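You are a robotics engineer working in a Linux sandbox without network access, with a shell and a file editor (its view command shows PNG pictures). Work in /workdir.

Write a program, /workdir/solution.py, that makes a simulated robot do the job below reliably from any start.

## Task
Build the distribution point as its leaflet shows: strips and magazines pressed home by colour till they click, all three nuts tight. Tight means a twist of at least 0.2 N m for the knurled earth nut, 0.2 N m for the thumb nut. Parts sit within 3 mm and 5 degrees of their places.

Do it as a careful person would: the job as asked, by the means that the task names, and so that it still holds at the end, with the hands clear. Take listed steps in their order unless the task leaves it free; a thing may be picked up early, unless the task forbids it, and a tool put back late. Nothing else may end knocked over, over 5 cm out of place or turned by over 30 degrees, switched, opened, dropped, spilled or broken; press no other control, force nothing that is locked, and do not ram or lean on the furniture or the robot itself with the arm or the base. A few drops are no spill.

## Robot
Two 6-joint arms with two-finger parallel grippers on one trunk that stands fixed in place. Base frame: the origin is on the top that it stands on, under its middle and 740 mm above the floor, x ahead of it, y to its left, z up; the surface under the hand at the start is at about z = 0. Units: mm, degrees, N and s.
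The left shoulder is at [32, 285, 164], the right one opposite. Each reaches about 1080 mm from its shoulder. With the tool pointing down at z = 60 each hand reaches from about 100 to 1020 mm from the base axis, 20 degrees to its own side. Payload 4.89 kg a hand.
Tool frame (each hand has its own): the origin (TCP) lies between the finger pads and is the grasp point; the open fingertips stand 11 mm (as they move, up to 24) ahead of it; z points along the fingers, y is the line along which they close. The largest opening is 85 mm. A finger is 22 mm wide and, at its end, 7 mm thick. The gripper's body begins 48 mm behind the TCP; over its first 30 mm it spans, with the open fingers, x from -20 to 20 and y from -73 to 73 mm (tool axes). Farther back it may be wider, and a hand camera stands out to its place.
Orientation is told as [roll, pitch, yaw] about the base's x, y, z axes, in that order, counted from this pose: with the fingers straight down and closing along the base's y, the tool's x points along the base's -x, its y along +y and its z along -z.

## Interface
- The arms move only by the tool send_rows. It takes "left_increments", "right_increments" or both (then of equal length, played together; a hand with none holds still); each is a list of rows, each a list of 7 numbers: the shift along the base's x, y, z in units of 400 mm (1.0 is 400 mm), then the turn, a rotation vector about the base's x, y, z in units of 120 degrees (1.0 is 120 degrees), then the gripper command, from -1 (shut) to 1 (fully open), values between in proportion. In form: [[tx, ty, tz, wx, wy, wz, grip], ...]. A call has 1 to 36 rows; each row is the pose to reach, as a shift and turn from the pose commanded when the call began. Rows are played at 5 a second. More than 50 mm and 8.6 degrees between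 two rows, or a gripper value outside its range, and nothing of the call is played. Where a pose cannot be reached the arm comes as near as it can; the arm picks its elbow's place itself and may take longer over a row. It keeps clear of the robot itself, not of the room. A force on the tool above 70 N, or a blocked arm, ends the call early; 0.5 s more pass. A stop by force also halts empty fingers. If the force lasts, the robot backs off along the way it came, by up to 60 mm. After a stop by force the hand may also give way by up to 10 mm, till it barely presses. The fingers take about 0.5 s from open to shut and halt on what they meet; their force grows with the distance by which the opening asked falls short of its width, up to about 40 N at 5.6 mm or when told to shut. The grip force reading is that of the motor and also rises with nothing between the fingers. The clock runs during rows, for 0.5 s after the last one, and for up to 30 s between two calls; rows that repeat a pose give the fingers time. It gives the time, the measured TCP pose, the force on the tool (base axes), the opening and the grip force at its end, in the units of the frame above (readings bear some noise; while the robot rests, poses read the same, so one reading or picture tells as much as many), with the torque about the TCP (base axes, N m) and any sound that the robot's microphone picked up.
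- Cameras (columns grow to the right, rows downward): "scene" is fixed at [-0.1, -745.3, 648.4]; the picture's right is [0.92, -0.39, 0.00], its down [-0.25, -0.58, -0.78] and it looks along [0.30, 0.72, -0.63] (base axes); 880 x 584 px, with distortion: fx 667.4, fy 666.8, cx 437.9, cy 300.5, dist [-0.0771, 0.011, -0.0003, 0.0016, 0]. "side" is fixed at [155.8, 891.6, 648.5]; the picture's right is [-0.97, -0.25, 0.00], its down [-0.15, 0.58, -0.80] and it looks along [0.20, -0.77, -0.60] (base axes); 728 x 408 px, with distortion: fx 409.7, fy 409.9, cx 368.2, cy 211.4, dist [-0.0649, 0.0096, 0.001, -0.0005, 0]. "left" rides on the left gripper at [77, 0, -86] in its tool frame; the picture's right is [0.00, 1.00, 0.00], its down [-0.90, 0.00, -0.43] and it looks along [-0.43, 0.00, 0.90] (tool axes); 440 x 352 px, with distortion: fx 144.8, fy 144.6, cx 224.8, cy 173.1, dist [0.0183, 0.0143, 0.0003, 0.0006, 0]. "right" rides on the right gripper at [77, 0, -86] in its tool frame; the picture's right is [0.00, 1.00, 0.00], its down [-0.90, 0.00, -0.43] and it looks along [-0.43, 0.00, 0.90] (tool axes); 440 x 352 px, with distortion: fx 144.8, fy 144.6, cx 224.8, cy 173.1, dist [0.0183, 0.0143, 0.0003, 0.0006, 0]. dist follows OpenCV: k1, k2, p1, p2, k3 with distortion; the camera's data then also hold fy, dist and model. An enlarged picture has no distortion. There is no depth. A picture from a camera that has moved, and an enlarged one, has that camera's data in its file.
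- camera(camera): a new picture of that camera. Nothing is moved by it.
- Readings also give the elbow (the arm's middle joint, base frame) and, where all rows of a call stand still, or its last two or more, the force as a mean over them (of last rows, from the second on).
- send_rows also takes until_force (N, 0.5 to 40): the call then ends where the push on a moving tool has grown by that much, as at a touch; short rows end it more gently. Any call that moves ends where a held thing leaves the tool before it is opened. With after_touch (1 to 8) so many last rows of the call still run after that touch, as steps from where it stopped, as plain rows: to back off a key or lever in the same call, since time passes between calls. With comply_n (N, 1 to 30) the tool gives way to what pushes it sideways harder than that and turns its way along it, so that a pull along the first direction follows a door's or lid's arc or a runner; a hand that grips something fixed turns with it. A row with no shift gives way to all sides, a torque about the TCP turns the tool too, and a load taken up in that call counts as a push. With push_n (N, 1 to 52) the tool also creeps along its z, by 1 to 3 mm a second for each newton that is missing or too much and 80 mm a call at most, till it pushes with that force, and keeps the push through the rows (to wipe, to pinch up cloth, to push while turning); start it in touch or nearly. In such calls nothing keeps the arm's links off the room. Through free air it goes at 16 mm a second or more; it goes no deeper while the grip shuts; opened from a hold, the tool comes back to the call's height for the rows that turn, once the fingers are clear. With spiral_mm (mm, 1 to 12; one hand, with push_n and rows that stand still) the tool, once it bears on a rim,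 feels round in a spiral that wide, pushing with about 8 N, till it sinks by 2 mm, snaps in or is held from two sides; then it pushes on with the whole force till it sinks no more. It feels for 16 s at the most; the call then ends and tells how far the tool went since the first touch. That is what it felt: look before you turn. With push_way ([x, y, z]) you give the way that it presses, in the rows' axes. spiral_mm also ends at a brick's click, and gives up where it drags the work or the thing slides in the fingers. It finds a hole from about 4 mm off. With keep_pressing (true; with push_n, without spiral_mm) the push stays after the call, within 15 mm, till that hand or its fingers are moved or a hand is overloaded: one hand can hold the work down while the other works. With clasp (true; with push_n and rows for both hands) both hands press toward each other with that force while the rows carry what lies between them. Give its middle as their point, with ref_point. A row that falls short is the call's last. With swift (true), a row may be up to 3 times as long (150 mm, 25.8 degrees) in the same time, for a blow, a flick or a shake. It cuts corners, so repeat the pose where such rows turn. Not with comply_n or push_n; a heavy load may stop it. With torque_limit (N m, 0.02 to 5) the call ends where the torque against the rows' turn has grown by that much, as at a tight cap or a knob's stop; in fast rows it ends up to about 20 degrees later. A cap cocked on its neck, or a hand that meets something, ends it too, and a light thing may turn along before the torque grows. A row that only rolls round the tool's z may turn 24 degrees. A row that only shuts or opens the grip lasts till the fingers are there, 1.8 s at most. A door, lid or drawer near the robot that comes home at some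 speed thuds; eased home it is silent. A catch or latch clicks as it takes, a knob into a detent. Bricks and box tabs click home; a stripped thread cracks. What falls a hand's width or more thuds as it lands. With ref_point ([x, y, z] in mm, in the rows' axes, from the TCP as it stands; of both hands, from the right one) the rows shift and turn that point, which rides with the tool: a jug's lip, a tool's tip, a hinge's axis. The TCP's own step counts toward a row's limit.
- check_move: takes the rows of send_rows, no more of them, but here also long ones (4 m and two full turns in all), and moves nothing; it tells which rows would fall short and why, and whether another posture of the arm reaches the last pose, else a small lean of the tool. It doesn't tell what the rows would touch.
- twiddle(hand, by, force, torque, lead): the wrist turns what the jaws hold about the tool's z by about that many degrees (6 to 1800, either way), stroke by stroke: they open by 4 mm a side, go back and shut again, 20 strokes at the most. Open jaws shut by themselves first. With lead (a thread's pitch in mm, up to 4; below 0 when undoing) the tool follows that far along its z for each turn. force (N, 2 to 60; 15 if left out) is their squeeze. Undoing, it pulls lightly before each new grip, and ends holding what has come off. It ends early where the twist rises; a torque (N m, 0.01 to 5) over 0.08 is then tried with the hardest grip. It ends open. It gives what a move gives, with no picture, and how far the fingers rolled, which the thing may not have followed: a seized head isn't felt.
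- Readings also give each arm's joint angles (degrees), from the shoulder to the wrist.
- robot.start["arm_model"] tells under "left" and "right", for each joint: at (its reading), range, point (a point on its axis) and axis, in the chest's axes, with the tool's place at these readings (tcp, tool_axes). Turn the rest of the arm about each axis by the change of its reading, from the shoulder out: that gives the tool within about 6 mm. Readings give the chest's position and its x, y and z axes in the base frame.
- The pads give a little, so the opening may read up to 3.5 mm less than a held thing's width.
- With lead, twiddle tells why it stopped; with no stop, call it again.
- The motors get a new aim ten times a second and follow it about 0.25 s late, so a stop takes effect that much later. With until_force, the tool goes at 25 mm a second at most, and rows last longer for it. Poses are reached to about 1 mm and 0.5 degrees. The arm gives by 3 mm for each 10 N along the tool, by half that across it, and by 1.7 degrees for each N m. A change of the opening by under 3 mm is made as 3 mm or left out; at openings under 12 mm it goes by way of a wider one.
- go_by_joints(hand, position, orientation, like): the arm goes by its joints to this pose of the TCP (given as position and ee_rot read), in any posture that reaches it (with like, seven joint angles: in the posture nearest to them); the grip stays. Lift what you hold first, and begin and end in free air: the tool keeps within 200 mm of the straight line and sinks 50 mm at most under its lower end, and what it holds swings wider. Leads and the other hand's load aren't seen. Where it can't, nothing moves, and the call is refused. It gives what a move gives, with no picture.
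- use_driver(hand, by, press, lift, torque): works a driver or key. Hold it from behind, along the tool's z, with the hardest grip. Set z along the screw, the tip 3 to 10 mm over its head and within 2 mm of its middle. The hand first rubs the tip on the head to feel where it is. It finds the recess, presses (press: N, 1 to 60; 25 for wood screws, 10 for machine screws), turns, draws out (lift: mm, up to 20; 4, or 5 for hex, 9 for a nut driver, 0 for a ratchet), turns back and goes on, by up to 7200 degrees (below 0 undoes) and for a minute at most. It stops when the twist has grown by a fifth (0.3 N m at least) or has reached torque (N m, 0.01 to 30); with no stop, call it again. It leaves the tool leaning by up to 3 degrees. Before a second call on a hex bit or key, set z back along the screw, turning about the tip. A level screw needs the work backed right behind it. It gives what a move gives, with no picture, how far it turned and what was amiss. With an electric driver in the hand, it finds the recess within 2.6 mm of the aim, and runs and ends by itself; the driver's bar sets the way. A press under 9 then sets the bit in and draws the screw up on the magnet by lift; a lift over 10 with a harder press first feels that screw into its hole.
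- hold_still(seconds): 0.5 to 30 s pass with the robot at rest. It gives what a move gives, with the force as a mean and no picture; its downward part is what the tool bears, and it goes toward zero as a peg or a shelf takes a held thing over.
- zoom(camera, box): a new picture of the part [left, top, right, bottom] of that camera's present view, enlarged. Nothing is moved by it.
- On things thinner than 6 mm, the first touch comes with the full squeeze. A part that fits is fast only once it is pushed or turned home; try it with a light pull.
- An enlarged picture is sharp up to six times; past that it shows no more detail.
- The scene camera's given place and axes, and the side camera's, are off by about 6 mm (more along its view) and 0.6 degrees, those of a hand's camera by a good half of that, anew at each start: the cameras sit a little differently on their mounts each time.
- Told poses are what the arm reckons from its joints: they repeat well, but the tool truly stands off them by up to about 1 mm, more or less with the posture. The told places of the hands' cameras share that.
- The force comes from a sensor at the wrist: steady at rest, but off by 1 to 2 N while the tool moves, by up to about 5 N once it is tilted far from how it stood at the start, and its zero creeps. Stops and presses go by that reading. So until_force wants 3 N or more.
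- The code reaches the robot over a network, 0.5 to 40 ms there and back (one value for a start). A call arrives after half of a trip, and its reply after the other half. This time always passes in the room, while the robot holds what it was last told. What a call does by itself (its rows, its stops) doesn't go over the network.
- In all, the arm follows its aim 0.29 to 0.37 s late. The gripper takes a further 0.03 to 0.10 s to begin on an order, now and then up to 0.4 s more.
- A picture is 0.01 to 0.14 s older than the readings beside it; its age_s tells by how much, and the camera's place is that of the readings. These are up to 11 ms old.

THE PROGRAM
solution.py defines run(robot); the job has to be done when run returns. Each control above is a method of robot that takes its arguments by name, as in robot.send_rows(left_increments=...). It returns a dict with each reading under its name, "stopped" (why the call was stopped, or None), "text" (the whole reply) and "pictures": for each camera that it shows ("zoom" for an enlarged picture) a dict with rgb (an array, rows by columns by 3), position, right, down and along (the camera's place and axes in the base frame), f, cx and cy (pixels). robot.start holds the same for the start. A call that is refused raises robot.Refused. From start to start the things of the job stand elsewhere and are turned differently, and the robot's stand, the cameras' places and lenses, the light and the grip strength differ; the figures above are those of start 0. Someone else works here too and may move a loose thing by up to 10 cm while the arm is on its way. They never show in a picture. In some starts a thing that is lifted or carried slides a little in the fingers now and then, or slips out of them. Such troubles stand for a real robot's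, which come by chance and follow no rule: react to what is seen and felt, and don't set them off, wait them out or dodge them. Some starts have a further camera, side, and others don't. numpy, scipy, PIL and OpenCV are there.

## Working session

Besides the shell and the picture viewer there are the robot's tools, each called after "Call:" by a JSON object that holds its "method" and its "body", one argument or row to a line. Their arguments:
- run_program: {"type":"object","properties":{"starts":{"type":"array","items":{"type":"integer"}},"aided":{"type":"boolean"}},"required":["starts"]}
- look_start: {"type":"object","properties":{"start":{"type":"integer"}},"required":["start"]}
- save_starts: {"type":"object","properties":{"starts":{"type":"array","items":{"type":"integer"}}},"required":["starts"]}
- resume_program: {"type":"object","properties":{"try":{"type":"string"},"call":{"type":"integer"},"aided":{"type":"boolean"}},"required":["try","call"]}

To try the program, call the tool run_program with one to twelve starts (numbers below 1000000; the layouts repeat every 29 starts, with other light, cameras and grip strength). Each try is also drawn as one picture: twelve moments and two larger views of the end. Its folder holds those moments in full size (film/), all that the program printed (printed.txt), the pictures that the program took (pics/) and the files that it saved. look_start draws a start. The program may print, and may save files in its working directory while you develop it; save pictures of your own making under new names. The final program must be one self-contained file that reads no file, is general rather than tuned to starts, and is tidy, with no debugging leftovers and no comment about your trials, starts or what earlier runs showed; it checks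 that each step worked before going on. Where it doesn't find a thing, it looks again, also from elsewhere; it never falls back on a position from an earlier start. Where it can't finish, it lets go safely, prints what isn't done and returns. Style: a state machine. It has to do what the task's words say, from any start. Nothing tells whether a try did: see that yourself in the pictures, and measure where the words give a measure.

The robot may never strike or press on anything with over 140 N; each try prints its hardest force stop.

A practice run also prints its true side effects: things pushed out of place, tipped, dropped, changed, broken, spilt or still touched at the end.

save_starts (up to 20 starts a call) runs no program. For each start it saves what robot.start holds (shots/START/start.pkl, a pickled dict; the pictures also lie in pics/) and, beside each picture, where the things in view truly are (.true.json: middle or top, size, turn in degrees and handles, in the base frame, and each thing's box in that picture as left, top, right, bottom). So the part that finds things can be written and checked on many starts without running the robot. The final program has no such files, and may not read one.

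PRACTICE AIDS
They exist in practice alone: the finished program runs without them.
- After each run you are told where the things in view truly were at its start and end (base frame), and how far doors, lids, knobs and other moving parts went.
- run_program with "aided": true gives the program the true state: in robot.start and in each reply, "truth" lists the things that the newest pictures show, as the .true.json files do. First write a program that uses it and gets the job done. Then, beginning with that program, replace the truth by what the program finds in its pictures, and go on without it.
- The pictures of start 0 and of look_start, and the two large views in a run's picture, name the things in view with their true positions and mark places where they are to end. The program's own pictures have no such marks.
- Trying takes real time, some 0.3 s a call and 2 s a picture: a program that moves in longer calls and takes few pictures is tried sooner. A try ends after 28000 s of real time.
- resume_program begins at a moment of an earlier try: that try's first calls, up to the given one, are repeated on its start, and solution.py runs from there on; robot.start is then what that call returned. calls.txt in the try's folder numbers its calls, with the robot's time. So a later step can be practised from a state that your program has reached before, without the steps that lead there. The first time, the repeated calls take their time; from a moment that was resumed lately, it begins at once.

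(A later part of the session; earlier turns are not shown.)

Call:
{"method": "run_program", "body": {
  "starts": [78,77,30,35]
}}

```text
start 78: the program ran to its end; ended at 1492 s after 698 calls; force stops 0; side effects: none; picture: runs/028_start78/film.png
truly, at the start (base frame, mm): distribution case middle [278.0, -313.0, 49.0], turned -74.0 degrees; cable grommet middle [494.0, -353.0, 10.0], turned -13.0 degrees; cable grommet middle [324.0, -760.0, 10.0], turned 78.0 degrees; earth bar middle [505.0, -771.0, 6.0], turned 93.0 degrees; case cover middle [245.0, -1.0, 38.0], turned -177.0 degrees; terminal strip middle [410.0, -532.0, 16.0], turned -80.0 degrees; arrester magazine middle [314.0, -698.0, 14.0], turned 1.0 degrees; terminal strip middle [181.0, -540.0, 10.0], turned -159.0 degrees; arrester magazine middle [179.0, -641.0, 14.0], turned -5.0 degrees; terminal strip middle [315.0, -555.0, 16.0], turned -76.0 degrees; arrester magazine middle [429.0, -742.0, 11.0], turned -94.0 degrees; knurled earth nut middle [498.0, -393.0, 8.0], turned -5.0 degrees; thumb nut middle [479.0, -197.0, 8.0], turned 173.0 degrees; thumb nut middle [434.0, -379.0, 8.0], turned 74.0 degrees; white kit box lid flap middle [150.0, -1011.0, 1.0], turned to 0.0 degrees (shut 90.0, open 0.0); white kit box right lid wing middle [259.0, -1120.0, 1.0], turned to 0.0 degrees (shut 90.0, open 0.0)
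truly, at the end (base frame, mm): distribution case middle [274.0, -238.0, 49.0], turned -76.0 degrees; cable grommet middle [201.0, -323.0, 22.0], turned 103.0 degrees; cable grommet middle [170.0, -196.0, 22.0], turned -76.0 degrees; earth bar middle [216.0, -251.0, 28.0], turned 104.0 degrees; case cover middle [274.0, -239.0, 70.0], turned 103.0 degrees; terminal strip middle [337.0, -223.0, 38.0], turned -76.0 degrees; arrester magazine middle [337.0, -223.0, 57.0], turned 104.0 degrees; terminal strip middle [300.0, -232.0, 38.0], turned 104.0 degrees; arrester magazine middle [300.0, -232.0, 57.0], turned 104.0 degrees; terminal strip middle [263.0, -241.0, 38.0], turned -76.0 degrees; arrester magazine middle [263.0, -241.0, 57.0], turned 104.0 degrees; knurled earth nut middle [216.0, -252.0, 42.0], turned 40.0 degrees; thumb nut middle [254.0, -153.0, 94.0], turned -154.0 degrees; thumb nut middle [295.0, -323.0, 94.0], turned 100.0 degrees; knurled cover nut middle [299.0, 425.0, 70.0], turned -90.0 degrees; coil cover middle [299.0, 425.0, 38.0], turned -90.0 degrees
truly, parts that move: white kit box lid flap turns from 90 (shut) to 0 (open) degrees: 0 at the start, 0 to 0 on the way, 0 at the end; white kit box right lid wing turns from 90 (shut) to 0 (open) degrees: 0 at the start, 0 to 0 on the way, 0 at the end
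[t=400 call=194 carry] first grommet: no free way was found for the left arm
[t=402 call=196 carry] first grommet: no free way was found for the left arm
[t=406 call=198 carry] first grommet: no free way was found for the left arm
[t=849 call=507 carry] cover: the right arm did not get through: stopped in row 5 (right hand): the held thing left the tool; the commanded pose is now t
[t=962 call=560 grip] first thumb nut: the open fingers met something
[t=984 call=568 approach] first thumb nut: the left arm did not get through: it fell short
[t=989 call=571 approach] first thumb nut: the left arm did not get through: it fell short
[t=1018 call=590 carry] first thumb nut: the case is not where it was
end t 1492.0 calls 698

start 77: the program ran to its end; ended at 1194 s after 553 calls; force stops 0; side effects: none; picture: runs/028_start77/film.png
truly, at the start (base frame, mm): distribution case middle [287.0, -236.0, 49.0], turned -82.0 degrees; cable grommet middle [476.0, -408.0, 10.0], turned -160.0 degrees; cable grommet middle [474.0, -496.0, 10.0], turned -133.0 degrees; earth bar middle [582.0, -487.0, 6.0], turned -16.0 degrees; case cover middle [295.0, 69.0, 38.0], turned -71.0 degrees; terminal strip middle [419.0, -468.0, 16.0], turned -88.0 degrees; arrester magazine middle [176.0, -621.0, 11.0], turned -178.0 degrees; terminal strip middle [211.0, -469.0, 10.0], turned 65.0 degrees; arrester magazine middle [332.0, -558.0, 14.0], turned 27.0 degrees; terminal strip middle [293.0, -438.0, 16.0], turned -94.0 degrees; arrester magazine middle [347.0, -672.0, 11.0], turned 16.0 degrees; knurled earth nut middle [467.0, -334.0, 8.0], turned 65.0 degrees; thumb nut middle [443.0, -198.0, 8.0], turned 104.0 degrees; thumb nut middle [430.0, -256.0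, 8.0], turned 104.0 degrees; white kit box lid flap middle [150.0, -911.0, 1.0], turned to 0.0 degrees (shut 90.0, open 0.0); white kit box right lid wing middle [259.0, -1020.0, 1.0], turned to 0.0 degrees (shut 90.0, open 0.0)
truly, at the end (base frame, mm): distribution case middle [283.0, -236.0, 49.0], turned -82.0 degrees; cable grommet middle [202.0, -314.0, 22.0], turned 98.0 degrees; cable grommet middle [184.0, -185.0, 22.0], turned -82.0 degrees; earth bar middle [224.0, -245.0, 28.0], turned 98.0 degrees; case cover middle [283.0, -237.0, 70.0], turned -82.0 degrees; terminal strip middle [347.0, -227.0, 38.0], turned -82.0 degrees; arrester magazine middle [347.0, -227.0, 57.0], turned 98.0 degrees; terminal strip middle [309.0, -233.0, 38.0], turned -82.0 degrees; arrester magazine middle [309.0, -233.0, 57.0], turned 98.0 degrees; terminal strip middle [272.0, -238.0, 38.0], turned -82.0 degrees; arrester magazine middle [272.0, -238.0, 57.0], turned 98.0 degrees; knurled earth nut middle [224.0, -245.0, 42.0], turned 68.0 degrees; thumb nut middle [271.0, -150.0, 94.0], turned 80.0 degrees; thumb nut middle [296.0, -322.0, 94.0], turned 89.0 degrees; knurled cover nut middle [299.0, 525.0, 70.0], turned -90.0 degrees; coil cover middle [299.0, 525.0, 38.0], turned -90.0 degrees
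truly, parts that move: white kit box lid flap turns from 90 (shut) to 0 (open) degrees: 0 at the start, 0 to 0 on the way, 0 at the end; white kit box right lid wing turns from 90 (shut) to 0 (open) degrees: 0 at the start, 0 to 0 on the way, 0 at the end
end t 1193.6 calls 553

start 30: the program ran to its end; ended at 1135 s after 531 calls; force stops 0; side effects: none; picture: runs/028_start30/film.png
truly, at the start (base frame, mm): distribution case middle [312.0, 66.0, 49.0], turned -96.0 degrees; cable grommet middle [496.0, -134.0, 10.0], turned -36.0 degrees; cable grommet middle [133.0, 36.0, 10.0], turned 124.0 degrees; earth bar middle [419.0, -240.0, 6.0], turned 23.0 degrees; case cover middle [283.0, 363.0, 38.0], turned -141.0 degrees; terminal strip middle [419.0, -138.0, 16.0], turned -78.0 degrees; arrester magazine middle [377.0, -294.0, 14.0], turned -5.0 degrees; terminal strip middle [155.0, -186.0, 10.0], turned 169.0 degrees; arrester magazine middle [227.0, -261.0, 14.0], turned 10.0 degrees; terminal strip middle [261.0, -141.0, 16.0], turned -98.0 degrees; arrester magazine middle [387.0, -437.0, 11.0], turned -150.0 degrees; knurled earth nut middle [474.0, -55.0, 8.0], turned 70.0 degrees; thumb nut middle [472.0, 213.0, 8.0], turned -125.0 degrees; thumb nut middle [470.0, 42.0, 8.0], turned -123.0 degrees; distribution point leaflet middle [631.0, 94.0, 133.0], turned -90.0 degrees
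truly, at the end (base frame, mm): distribution case middle [310.0, 65.0, 49.0], turned -95.0 degrees; cable grommet middle [212.0, 9.0, 22.0], turned 84.0 degrees; cable grommet middle [224.0, 138.0, 22.0], turned 85.0 degrees; earth bar middle [250.0, 70.0, 28.0], turned 85.0 degrees; case cover middle [310.0, 65.0, 70.0], turned -95.0 degrees; terminal strip middle [374.0, 59.0, 38.0], turned -95.0 degrees; arrester magazine middle [374.0, 59.0, 57.0], turned 85.0 degrees; terminal strip middle [336.0, 62.0, 38.0], turned 85.0 degrees; arrester magazine middle [336.0, 62.0, 57.0], turned 85.0 degrees; terminal strip middle [298.0, 66.0, 38.0], turned -95.0 degrees; arrester magazine middle [298.0, 66.0, 57.0], turned 85.0 degrees; knurled earth nut middle [250.0, 70.0, 42.0], turned 79.0 degrees; thumb nut middle [302.0, -22.0, 94.0], turned -169.0 degrees; thumb nut middle [318.0, 151.0, 94.0], turned -134.0 degrees
truly, parts that move: white kit box right lid wing turns from 90 (shut) to 0 (open) degrees: 0 at the start, 0 to 0 on the way, 0 at the end; white kit box lid flap turns from 90 (shut) to 0 (open) degrees: 0 at the start, 0 to 0 on the way, 0 at the end
end t 1135.0 calls 531

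start 35: the program ran to its end; ended at 1143 s after 527 calls; force stops 0; side effects: none; picture: runs/028_start35/film.png
truly, at the start (base frame, mm): distribution case middle [321.0, -44.0, 49.0], turned -92.0 degrees; cable grommet middle [553.0, -359.0, 10.0], turned -180.0 degrees; cable grommet middle [494.0, -353.0, 10.0], turned -150.0 degrees; earth bar middle [75.0, -71.0, 6.0], turned 43.0 degrees; case cover middle [332.0, 253.0, 38.0], turned 179.0 degrees; terminal strip middle [399.0, -242.0, 16.0], turned -100.0 degrees; arrester magazine middle [301.0, -402.0, 14.0], turned 10.0 degrees; terminal strip middle [149.0, -179.0, 16.0], turned -94.0 degrees; arrester magazine middle [318.0, -334.0, 14.0], turned 3.0 degrees; terminal strip middle [344.0, -230.0, 16.0], turned -97.0 degrees; arrester magazine middle [269.0, -467.0, 11.0], turned 175.0 degrees; knurled earth nut middle [470.0, -78.0, 8.0], turned -106.0 degrees; thumb nut middle [338.0, 109.0, 8.0], turned -2.0 degrees; thumb nut middle [477.0, 8.0, 8.0], turned -47.0 degrees; distribution point leaflet middle [625.0, 6.0, 133.0], turned -92.0 degrees
truly, at the end (base frame, mm): distribution case middle [318.0, -42.0, 49.0], turned -92.0 degrees; cable grommet middle [224.0, -104.0, 22.0], turned -92.0 degrees; cable grommet middle [228.0, 27.0, 22.0], turned -92.0 degrees; earth bar middle [258.0, -39.0, 28.0], turned 89.0 degrees; case cover middle [318.0, -42.0, 70.0], turned 88.0 degrees; terminal strip middle [382.0, -44.0, 38.0], turned -92.0 degrees; arrester magazine middle [382.0, -44.0, 57.0], turned 88.0 degrees; terminal strip middle [344.0, -42.0, 38.0], turned -92.0 degrees; arrester magazine middle [344.0, -42.0, 57.0], turned 88.0 degrees; terminal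 strip middle [306.0, -41.0, 38.0], turned -92.0 degrees; arrester magazine middle [306.0, -41.0, 57.0], turned 88.0 degrees; knurled earth nut middle [258.0, -39.0, 42.0], turned -74.0 degrees; thumb nut middle [315.0, -128.0, 94.0], turned 47.0 degrees; thumb nut middle [321.0, 45.0, 94.0], turned -82.0 degrees; scrap tray middle [385.0, 485.0, 13.0], turned -93.0 degrees
truly, parts that move: white kit box right lid wing turns from 90 (shut) to 0 (open) degrees: 0 at the start, 0 to 0 on the way, 0 at the end; white kit box lid turns from 90 (shut) to 0 (open) degrees: 0 at the start, 0 to 0 on the way, 0 at the end
[t=136 call=109 grip] earth nut: the right arm did not get through: stopped in row 5 (right hand): the held thing left the tool; the commanded pose is n
end t 1143.3 calls 527
```

```bash
cd /workdir/dev; grep -v "^[0-9]* cpu" /tmp/qa.txt | grep -c FAIL; grep "TROUBLE\|NOPICK\|NOMEET" /tmp/qa.txt; python3 sl.py 028_start78 | cut -c1-200 | sed -n 1,400p | grep -v "^ *$" | awk 'NR>=1' | head -150
```

```text
15
19 cpu 16 s 167 earth bar NOPICK [ 582. -487.] r/4 lL12/11 r/5 l/12 l>11/11 r/12 r/6 rL15>12/5 r>12/5 l/12 l/12 r/12
STATE begin earth bar right t=0 call=0 way=None
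STATE find earth bar right t=4 call=2 way=None
see 7_1 calibrate pads q=1.00 like=0.00/0.0 d=[-1.8 -0.4 -2.6 0.2 -0.4 0.1] at=[319.5 -102.9 482.4] yaw=179.7 up=[0 0 -1] px=3.3 cpu=0.1
see 9_2 identify case~ q=0.86 like=0.83/1.0 d=[-5.2 1.1 0.4 -0.1 -0.1 -178.5] at=[280.3 -313.7 0.4] yaw=-73.5 up=[0 0 1] px=1.0 cpu=1.0
see 10_3 identify case~ q=0.64 like=0.86/1.0 d=[-8.0 -11.3 -0.1 -0.1 0 -90.4] at=[634.5 -247.2 -0.1] yaw=-90.4 up=[0 0 1] px=1.3 cpu=1.0
see 10_4 identify cover~ q=0.58 like=0.83/1.0 d=[2.6 -12.4 0 0 0 -0.4] at=[645.1 -248.4 0] yaw=-0.4 up=[0 0 1] px=1.3 cpu=0.2
see 11_5 identify cover~ q=0.91 like=0.90/1.0 d=[-0.8 1.9 0.2 0 0 -4.3] at=[246.5 -1.7 0.2] yaw=3.2 up=[0 0 1] px=1.0 cpu=0.2
see 19_6 identify blue strip~ q=0.81 like=0.82/1.0 d=[-10.7 -3.4 0 -0.1 0 2.7] at=[412.3 -533.6 -0] yaw=100.2 up=[0 0 1] px=1.5 cpu=0.3
see 22_7 identify earth nut~ q=0.79 like=0.87/1.0 d=[-11.6 0.1 -0.1 0 0 7.1] at=[499.4 -395.2 -0.1] yaw=134.6 up=[0 0 1] px=1.4 cpu=0.0
see 24_8 identify second grommet~ q=0.92 like=0.96/1.0 d=[1.1 0.5 0.1 0 0 2.3] at=[496.3 -353.6 0.1] yaw=167.3 up=[0 0 1] px=1.4 cpu=0.3
see 25_9 identify second grommet~ q=0.55 like=0.69/1.0 d=[0.4 -2.5 0 0.0 0 114.8] at=[437.0 -376.8 0] yaw=-125.2 up=[0 0 1] px=1.5 cpu=0.2
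see 25_10 identify second thumb nut~ q=0.79 like=0.89/1.0 d=[-1.6 -0.7 0 0.0 0 -3.7] at=[436.4 -379.4 0] yaw=116.3 up=[0 0 1] px=1.5 cpu=0.0
see 26_11 identify second grommet~ q=0.58 like=0.60/1.0 d=[-2.2 -3.0 0 0 0.0 -17.8] at=[486.0 -196.9 -0] yaw=132.2 up=[0 0 1] px=1.4 cpu=0.2
see 26_12 identify second thumb nut~ q=0.86 like=0.93/1.0 d=[1.6 -0.6 -0.1 0 0 4.2] at=[481.5 -197.1 -0.1] yaw=154.2 up=[0 0 1] px=1.4 cpu=0.0
see 28_13 identify earth nut~ q=0.89 like=0.92/1.0 d=[0.3 1.6 -0.1 0 0 4.8] at=[500.3 -394.4 -0.1] yaw=4.8 up=[0 0 1] px=1.4 cpu=0.0
see 29_14 identify second grommet~ q=0.56 like=0.68/1.0 d=[0.7 5.7 0 0 0.0 73.8] at=[438.2 -375.3 -0] yaw=73.8 up=[0 0 1] px=1.5 cpu=0.2
see 29_15 identify second thumb nut~ q=0.84 like=0.88/1.0 d=[-1.1 1.4 0 0.0 0 -2] at=[436.4 -379.5 0] yaw=-2.0 up=[0 0 1] px=1.5 cpu=0.0
see 33_16 identify orange strip~ q=0.74 like=0.79/1.0 d=[-0.6 -10.8 9.9 -90.0 1.3 -1.3] at=[188.6 -554.7 9.9] yaw=20.8 up=[0 -1.0 -0] px=1.7 cpu=0.3
see 34_17 identify orange magazine~ q=0.72 like=0.79/1.0 d=[-2.5 9.5 0.2 0 0 2.3] at=[181.3 -641.7 0.2] yaw=174.8 up=[0 0 1] px=1.6 cpu=0.3
see 38_18 identify green magazine~ q=0.61 like=0.57/1.0 d=[-7.6 -17.2 11.0 -90.0 -3.0 3] at=[446.1 -719.2 11] yaw=86.3 up=[0 -1.0 -0] px=1.5 cpu=0.4
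see 39_19 identify green strip~ q=0.85 like=0.82/1.0 d=[-0.9 0.7 0 -0.2 0 -1.4] at=[317.0 -555.5 0] yaw=103.6 up=[0 0 1] px=1.6 cpu=0.3
see 41_20 identify blue magazine~ q=0.71 like=0.80/1.0 d=[-1.6 -6.6 0.1 0 0 1.4] at=[315.9 -698.6 0.1] yaw=1.4 up=[0 0 1] px=1.6 cpu=0.3
see 48_21 identify second grommet~ q=0.93 like=0.94/1.0 d=[-0.8 -1.7 0.1 0 0 3.2] at=[326.4 -760.6 0.1] yaw=78.2 up=[0 0 1] px=1.6 cpu=0.2
see 53_22 calibrate pads q=0.99 like=0.00/0.0 d=[-1.8 0.9 -1.8 0.1 0.1 -0.2] at=[321.8 148.6 481.6] yaw=-179.9 up=[0 0 -1] px=3.3 cpu=0.1
see 77_23 identify orange strip~ q=0.83 like=0.94/1.0 d=[0 -9.3 10.1 -90.1 1.1 -1.1] at=[188.5 -555.3 10.1] yaw=21.1 up=[0 -1.0 -0] px=1.7 cpu=0.4
see 78_24 identify orange magazine~ q=0.72 like=0.76/1.0 d=[-0.5 -0.2 -0.2 0.1 0 2.6] at=[180.5 -641.6 -0.2] yaw=175.1 up=[0 0 1] px=1.7 cpu=0.4
see 81_25 identify green magazine~ q=0.82 like=0.80/1.0 d=[0.3 -16.8 11.2 -90.0 3.0 -3] at=[444.3 -743.9 11.2] yaw=86.2 up=[0 -1.0 -0] px=1.5 cpu=0.4
see 82_26 identify blue magazine~ q=0.71 like=0.75/1.0 d=[-1.7 2.4 0.2 0.1 0 1.6] at=[315.8 -699.3 0.2] yaw=1.6 up=[0 0 1] px=1.6 cpu=0.4
see 83_27 identify earth bar~ q=0.83 like=0.76/1.0 d=[-0.1 -0.3 0.2 0 0 3.1] at=[507.8 -771.8 0.2] yaw=93.1 up=[0 0 1] px=1.4 cpu=0.1
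see 87_28 identify orange magazine~ q=0.69 like=0.78/1.0 d=[-2.0 -11.3 -0.1 0 0 2.4] at=[181.0 -642.2 -0.1] yaw=174.9 up=[0 0 1] px=1.7 cpu=0.3
see 90_29 identify blue magazine~ q=0.70 like=0.79/1.0 d=[0.3 -0.2 0.1 -0.1 0 1.4] at=[315.3 -698.3 0.1] yaw=1.4 up=[0 0 1] px=1.6 cpu=0.4
FOUND case [280.3 -313.7 48.6] 0.86; earth bar [507.8 -771.8 6.2] 0.83; earth nut [500.3 -394.4 7.6] 0.89; first grommet [496.3 -353.6 9.7] 0.92; second grommet [326.4 -760.6 9.7] 0.93; green strip [3
STATE approach earth bar right t=72 call=91 way=None
see 94_30 lying earth bar q=0.86 like=0.83/1.0 d=[1.2 2.7 -0.8 0 -0.1 0.1] at=[505.0 -770.8 -0.8] yaw=93.2 up=[0 0 1] px=3.0 cpu=0.2
STATE grip earth bar right t=84 call=95 way=(30,30)
see 98_31 lying earth bar q=0.82 like=0.79/1.0 d=[0.1 -0.1 -0.3 0 -0.1 0] at=[505.1 -770.6 -0.3] yaw=93.2 up=[0 0 1] px=3.6 cpu=0.2
see 101_32 learn_hold earth bar q=0.77 like=0.00/0.0 d=[0 -0.3 0.3 0 -0.3 0.1] at=[505.1 -770.6 -0.5] yaw=93.2 up=[0 0 1] px=3.0 cpu=0.0
see 103_33 hold earth bar* q=0.77 like=0.00/0.0 d=[0 0 0 0 -0.1 0] at=[505.1 -770.6 69] yaw=93.2 up=[0 0 1] px=3.0 cpu=0.0
STATE carry earth bar right t=93 call=103 way=(30,30) hold=[0.1 -0.3 0.4 0 -0.4 0.1]
see 106_34 lying case q=0.87 like=0.78/0.6 d=[-1.6 -1.7 0.5 -0.1 0 -0.1] at=[278.1 -312.7 0.5] yaw=-73.6 up=[0 0 1] px=0.8 cpu=0.6
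see 107_35 hold earth bar* q=0.70 like=0.00/0.0 d=[0 0 0 0 -0.1 -0] at=[223.4 -331.3 120.6] yaw=106.4 up=[0 0 1] px=3.0 cpu=0.1
STATE line_up earth bar right t=99 call=108 way=(30,30) hold=[0.1 -0.3 0.3 0 -0.5 0.1]
see 111_36 hold earth bar* q=0.70 like=0.00/0.0 d=[0 0 0 0.0 -0.1 -0] at=[220.4 -329.3 60.3] yaw=106.4 up=[0 0 1] px=3.1 cpu=0.1
see 112_37 seat case q=0.95 like=0.00/0.0 d=[-0.4 -0.3 1.0 -0.1 0 0.1] at=[277.8 -312.2 0.9] yaw=-73.5 up=[0 0 1] px=2.5 cpu=0.1
STATE press earth bar right t=104 call=113 way=(30,30) hold=[0.1 -0.3 0.3 0 -0.5 0.1]
sink 6.0 -> height -1.75 side [0.8 0.3]
sink 10.0 -> height -1.85 side [0.9 0.4]
height -1.85
STATE release earth bar right t=109 call=115 way=(30,30) hold=[0.1 -0.3 0.3 0 -0.5 0.1]
STATE check earth bar right t=115 call=118 way=(30,30)
see 119_38 lying case q=0.85 like=0.75/0.8 d=[0.3 0.3 0.6 -0.1 0.1 -0.1] at=[278.2 -312.4 0.6] yaw=-73.6 up=[0 0 1] px=0.7 cpu=0.6
see 120_39 seated earth bar q=0.88 like=0.86/0.9 d=[-0.5 0.1 -0.6 0 -0.1 0.2] at=[220.6 -328.8 22.1] yaw=-73.4 up=[0 0 1] px=3.0 cpu=0.3
STATE approach earth nut right t=115 call=120 way=None
see 125_40 lying earth nut q=0.82 like=0.93/1.0 d=[-3.1 1.5 0.1 0 0 -0] at=[497.1 -393.1 0.1] yaw=4.8 up=[0 0 1] px=3.9 cpu=0.1
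STATE grip earth nut left t=132 call=126 way=(25,42)
see 129_41 lying earth nut q=0.79 like=0.95/1.0 d=[0.2 0.2 -0.1 0.1 -0.1 0] at=[497.3 -392.8 -0.1] yaw=4.8 up=[0 0 1] px=5.4 cpu=0.1
see 132_42 learn_hold earth nut q=0.54 like=0.00/0.0 d=[-0.2 0 0.3 -0.2 0.7 0] at=[499.6 -394.1 0.5] yaw=-115.4 up=[0 0.2 1] px=5.1 cpu=0.0
see 134_43 hold earth nut* q=0.88 like=0.00/0.0 d=[0.3 -0.2 0.1 -0.2 0.2 1] at=[500.0 -393.5 69.3] yaw=-116.3 up=[0 0.2 1] px=5.1 cpu=0.1
STATE carry earth nut left t=142 call=134 way=(25,42) hold=[4.4 2.4 0.8 -6.5 -11.7 120.6]
see 139_44 lying case q=0.82 like=0.71/0.8 d=[0.5 -0.1 -0.6 0.1 -0.1 -0.1] at=[278.4 -313.0 -0.6] yaw=-73.7 up=[0 0 1] px=0.8 cpu=0.9
see 140_45 hold earth nut* q=0.60 like=0.00/0.0 d=[-0.1 0 0 -0.1 0 0.2] at=[220.1 -329.3 120.7] yaw=-44.0 up=[0 0 1] px=5.1 cpu=0.1
STATE line_up earth nut left t=151 call=141 way=(25,42) hold=[4.3 2.4 0.8 -6.5 -11.6 120.8]
see 144_46 hold earth nut* q=0.59 like=0.00/0.0 d=[0 0 0 -0.1 0 0.1] at=[220.9 -330.0 58.2] yaw=-43.6 up=[0 0 1] px=5.1 cpu=0.1
see 145_47 seat case q=0.88 like=0.00/0.0 d=[-0.4 0.4 -0.2 0 0 0] at=[278.6 -312.5 -0.2] yaw=-73.6 up=[0 0 1] px=2.9 cpu=0.1
see 147_48 hold earth nut* q=0.60 like=0.00/0.0 d=[0 0 0 -0.1 0 0.1] at=[221.6 -328.7 58.9] yaw=-43.7 up=[0 0 1] px=5.1 cpu=0.1
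see 148_49 seat case q=0.81 like=0.00/0.0 d=[0 0.1 -0.1 -0.1 0 -0] at=[278.6 -312.4 -0.2] yaw=-73.7 up=[0 0 1] px=2.8 cpu=0.1
STATE press earth nut left t=160 call=149 way=(25,42) hold=[4.3 2.4 0.8 -6.6 -11.5 121]
sink 6.0 -> height 12.69 side [0 -0.9]
sink 12.0 -> height 6.39 side [0 -0.8]
height 6.39
STATE tighten earth nut left t=164 call=151 way=(25,42) hold=[4.3 2.4 0.8 -6.6 -11.5 121]
height 70.96
STATE check earth nut left t=323 call=162 way=(25,42)
see 163_50 lying case q=0.80 like=0.69/0.9 d=[-0.1 -0.6 -0.2 0 0 -0.2] at=[278.1 -312.5 -0.2] yaw=-73.9 up=[0 0 1] px=0.8 cpu=0.9
see 164_51 seated earth nut q=0.75 like=0.80/1.0 d=[-0.4 0.1 0.4 -0.1 0 -0] at=[220.4 -328.8 34.2] yaw=-73.9 up=[0 0 1] px=4.4 cpu=0.2
STATE shift_case first grommet left t=323 call=164 way=None
see 170_52 lying case q=0.82 like=0.77/0.9 d=[0.5 0.5 1.0 0 0.0 0.1] at=[278.7 -312.8 1] yaw=-73.7 up=[0 0 1] px=0.9 cpu=0.8
see 177_53 lying case q=0.83 like=0.79/0.9 d=[-4.1 -7.6 1.1 0.1 0.1 -1] at=[289.7 -329.7 1.1] yaw=-74.7 up=[0 0 1] px=0.9 cpu=0.9
STATE approach first grommet right t=375 call=177 way=None
see 182_54 lying first grommet q=0.94 like=0.95/1.0 d=[2.6 -0.7 0.1 0 0.0 -0.1] at=[493.9 -352.3 0.1] yaw=167.2 up=[0 0 1] px=4.4 cpu=0.2
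STATE grip first grommet left t=386 call=183 way=(35,31)
see 186_55 lying first grommet q=0.90 like=0.86/1.0 d=[0.4 0.1 0.1 0 0 0] at=[493.5 -352.3 0.1] yaw=167.2 up=[0 0 1] px=5.8 cpu=0.3
see 189_56 learn_hold first grommet q=0.92 like=0.00/0.0 d=[0.3 -0.1 -0.1 -0.5 -0.1 0] at=[493.8 -352.0 0.1] yaw=167.2 up=[0 0 1] px=4.5 cpu=0.0
see 191_57 hold first grommet* q=0.80 like=0.00/0.0 d=[-0.1 0 0.0 0 0.1 -0] at=[493.5 -351.7 69.9] yaw=167.3 up=[0 0 1] px=4.5 cpu=0.0
STATE carry first grommet left t=396 call=191 way=(35,31) hold=[0.2 -0.1 -0.1 -0.5 0 -0]
TROUBLE in carry: no free way was found for the left arm
STATE recover first grommet left t=400 call=194 way=(35,31) hold=[0.2 -0.1 -0.1 -0.5 0 -0]
STATE carry first grommet left t=402 call=195 way=(35,31) hold=[0.2 -0.1 -0.1 -0.5 0 -0]
TROUBLE in carry: no free way was found for the left arm
STATE recover first grommet left t=402 call=196 way=(35,31) hold=[0.2 -0.1 -0.1 -0.5 0 -0]
STATE carry first grommet left t=406 call=197 way=(35,31) hold=[0.2 -0.1 -0.1 -0.5 0 -0]
TROUBLE in carry: no free way was found for the left arm
STATE recover first grommet left t=406 call=198 way=(35,31) hold=[0.2 -0.1 -0.1 -0.5 0 -0]
STATE carry first grommet left t=409 call=199 way=(35,31) hold=[0.2 -0.1 -0.1 -0.5 0 -0]
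STATE put_down first grommet left t=409 call=199 way=(35,31) hold=[0.2 -0.1 -0.1 -0.5 0 -0]
STATE let_go first grommet left t=419 call=202 way=(35,31) hold=[0.2 -0.1 -0.1 -0.5 0 -0]
STATE approach first grommet left t=431 call=206 way=(35,31)
see 210_58 lying first grommet q=0.89 like=0.85/1.0 d=[-0.3 -0.2 0.1 0 0 0] at=[300.1 160.0 0.1] yaw=-89.9 up=[0 0 1] px=4.4 cpu=0.2
STATE grip first grommet left t=438 call=211 way=(0,31)
see 214_59 lying first grommet q=0.86 like=0.78/1.0 d=[-0.3 0 0.1 0 0.1 -0] at=[300.2 160.3 0.1] yaw=-89.9 up=[0 0 1] px=5.8 cpu=0.2
see 217_60 learn_hold first grommet q=0.88 like=0.00/0.0 d=[-0.8 0.2 -0.2 0.2 0.4 0.2] at=[300.5 160.0 0.1] yaw=-90.3 up=[0 0 1] px=4.5 cpu=0.0
see 219_61 hold first grommet* q=0.83 like=0.00/0.0 d=[-0.1 0 0.1 0 0 -0.1] at=[299.7 159.8 70.4] yaw=-90.3 up=[0 0 1] px=4.5 cpu=0.0
STATE carry first grommet left t=448 call=219 way=(0,31) hold=[-0.9 0.2 -0.1 0.3 0.4 0.1]
see 222_62 lying case q=0.81 like=0.72/0.9 d=[-0.2 -0.3 -0.1 0 -0.1 -0.1] at=[289.3 -329.7 -0.1] yaw=-74.8 up=[0 0 1] px=1.1 cpu=0.8
see 223_63 hold first grommet* q=0.76 like=0.00/0.0 d=[0 0 0.1 0 0 -0] at=[218.1 -416.3 121.3] yaw=-74.6 up=[0 0 1] px=4.5 cpu=0.0
STATE line_up first grommet left t=453 call=224 way=(0,31) hold=[-0.9 0.2 0 0.2 0.4 0.1]
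see 227_64 hold first grommet* q=0.79 like=0.00/0.0 d=[0 0 0.0 0 0 -0.1] at=[218.1 -416.5 45.5] yaw=-74.5 up=[0 0 1] px=4.5 cpu=0.0
see 228_65 seat case q=0.91 like=0.00/0.0 d=[-0.8 0.3 0.8 0 0.0 0] at=[289.3 -328.7 0.8] yaw=-74.8 up=[0 0 1] px=4.0 cpu=0.1
see 230_66 hold first grommet* q=0.72 like=0.00/0.0 d=[0 0 0 0 -0.1 0] at=[217.0 -415.8 46.7] yaw=-75.1 up=[0 0 1] px=4.5 cpu=0.0
see 231_67 seat case q=0.88 like=0.00/0.0 d=[0 0 0.6 0 0 0] at=[289.3 -328.7 0.5] yaw=-74.8 up=[0 0 1] px=4.0 cpu=0.1
STATE press first grommet left t=460 call=232 way=(0,31) hold=[-0.9 0.2 0 0.2 0.3 0]
sink 6.0 -> height 16.58 side [0.7 -0.6]
sink 12.0 -> height -0.52 side [0.7 -1]
sink 18 -> height -0.52 side [0.8 -1.3]
height -0.52
STATE release first grommet left t=467 call=235 way=(0,31) hold=[-0.9 0.2 0 0.2 0.3 0]
STATE check first grommet left t=473 call=238 way=(0,31)
see 239_68 lying case q=0.82 like=0.76/0.7 d=[0.7 -0.3 -0.2 0 0 -0.1] at=[289.2 -329.4 -0.2] yaw=-74.9 up=[0 0 1] px=1.1 cpu=0.8
see 240_69 seated first grommet q=0.86 like=0.77/0.9 d=[0.1 0.6 0.5 0 -0.1 0.3] at=[218.0 -416.1 12.3] yaw=-74.6 up=[0 0 1] px=4.4 cpu=0.2
STATE approach second grommet left t=473 call=240 way=None
see 245_70 lying second grommet q=0.88 like=0.90/1.0 d=[-1.2 2.6 0.3 0.1 0.2 0.1] at=[323.6 -761.3 0.3] yaw=78.3 up=[0 0 1] px=4.3 cpu=0.2
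STATE grip second grommet right t=486 call=246 way=(50,31)
see 249_71 lying second grommet q=0.92 like=0.87/1.0 d=[0.6 0.1 0.3 0 0.1 -0] at=[323.7 -760.7 0.3] yaw=78.3 up=[0 0 1] px=6.2 cpu=0.1
see 252_72 learn_hold second grommet q=0.96 like=0.00/0.0 d=[0.4 0.1 -0.3 0.2 -0.2 0.2] at=[323.3 -760.5 0.8] yaw=77.8 up=[0 0 1] px=4.8 cpu=0.0
see 254_73 hold second grommet* q=0.87 like=0.00/0.0 d=[-0.1 0 0.1 0 0.0 -0] at=[323.4 -760.4 70.5] yaw=77.9 up=[0 0 1] px=4.8 cpu=0.0
STATE carry second grommet right t=495 call=254 way=(50,31) hold=[0.4 0.1 -0.3 0.3 -0.2 0.2]
see 258_74 lying case q=0.86 like=0.81/0.9 d=[-0.9 0.4 0.4 -0.1 0 0] at=[289.3 -328.4 0.4] yaw=-74.8 up=[0 0 1] px=0.8 cpu=0.9
see 259_75 hold second grommet* q=0.54 like=0.00/0.0 d=[0.4 0.1 0.2 0 -0.1 0] at=[183.7 -290.8 120.2] yaw=-74.5 up=[0 0 1] px=4.8 cpu=0.0
see 259_76 hold second grommet* q=0.77 like=0.00/0.0 d=[-1.2 0 3.4 0.1 -0.5 -0.2] at=[183.8 -290.8 116.5] yaw=-74.3 up=[0 0 1] px=4.7 cpu=0.1
STATE line_up second grommet right t=504 call=260 way=(50,31) hold=[-0.9 0.1 3.1 0.3 -0.7 0]
see 263_77 hold second grommet* q=0.73 like=0.00/0.0 d=[0 0 0.1 0 0 0] at=[183.5 -289.9 46.1] yaw=-74.9 up=[0 0 1] px=4.9 cpu=0.0
see 264_78 seat case q=0.92 like=0.00/0.0 d=[-0.7 -0.6 1.2 0 0.0 0.1] at=[288.7 -327.5 1.2] yaw=-74.7 up=[0 0 1] px=3.9 cpu=0.1
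see 266_79 hold second grommet* q=0.73 like=0.00/0.0 d=[0 0 0.0 0 0 -0] at=[183.1 -289.0 47.4] yaw=-74.9 up=[0 0 1] px=4.9 cpu=0.0
see 267_80 seat case q=0.92 like=0.00/0.0 d=[0.2 0 1.3 0 0 -0] at=[288.8 -327.8 1.3] yaw=-74.7 up=[0 0 1] px=3.9 cpu=0.2
STATE press second grommet right t=512 call=268 way=(50,31) hold=[-0.9 0.1 3.2 0.3 -0.8 -0]
sink 6.0 -> height 16.31 side [0.4 -0.2]
sink 12.0 -> height -0.99 side [0 -0.6]
sink 18 -> height -1.19 side [0.3 -0.3]
height -1.19
STATE release second grommet right t=518 call=271 way=(50,31) hold=[-0.9 0.1 3.2 0.3 -0.8 -0]
STATE check second grommet right t=524 call=274 way=(50,31)
see 275_81 lying case q=0.85 like=0.79/1.0 d=[0.6 -0.1 0.4 -0.1 0 -0.1] at=[288.8 -328.5 0.4] yaw=-74.8 up=[0 0 1] px=1.0 cpu=1.0
see 276_82 seated second grommet q=0.92 like=0.91/0.9 d=[-0.6 -0.4 0.7 0 0.0 0.2] at=[182.5 -289.3 13.3] yaw=-74.6 up=[0 0 1] px=4.2 cpu=0.2
STATE approach green strip right t=524 call=276 way=None
see 280_83 lying green strip q=0.82 like=0.83/1.0 d=[-0.6 2.4 0.5 -0.1 0 -0] at=[314.8 -556.6 0.5] yaw=103.6 up=[0 0 1] px=1.8 cpu=0.2
STATE grip green strip right t=534 call=281 way=(250,36)
see 284_84 lying green strip q=0.77 like=0.76/1.0 d=[1.4 0.2 -0.5 0 -0.1 0] at=[314.3 -555.3 -0.5] yaw=103.6 up=[0 0 1] px=2.0 cpu=0.2
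see 287_85 learn_hold green strip q=0.76 like=0.00/0.0 d=[0 -0.1 0.2 0 0.2 -0.3] at=[314.2 -555.5 -1.2] yaw=103.5 up=[0 0 1] px=1.8 cpu=0.0
see 289_86 hold green strip* q=0.92 like=0.00/0.0 d=[0 0 0 0 0 -0] at=[314.0 -555.0 69.2] yaw=103.4 up=[0 0 1] px=1.7 cpu=0.0
STATE carry green strip right t=544 call=289 way=(250,36) hold=[0 -0.1 0.2 0 0.2 -0.3]
```

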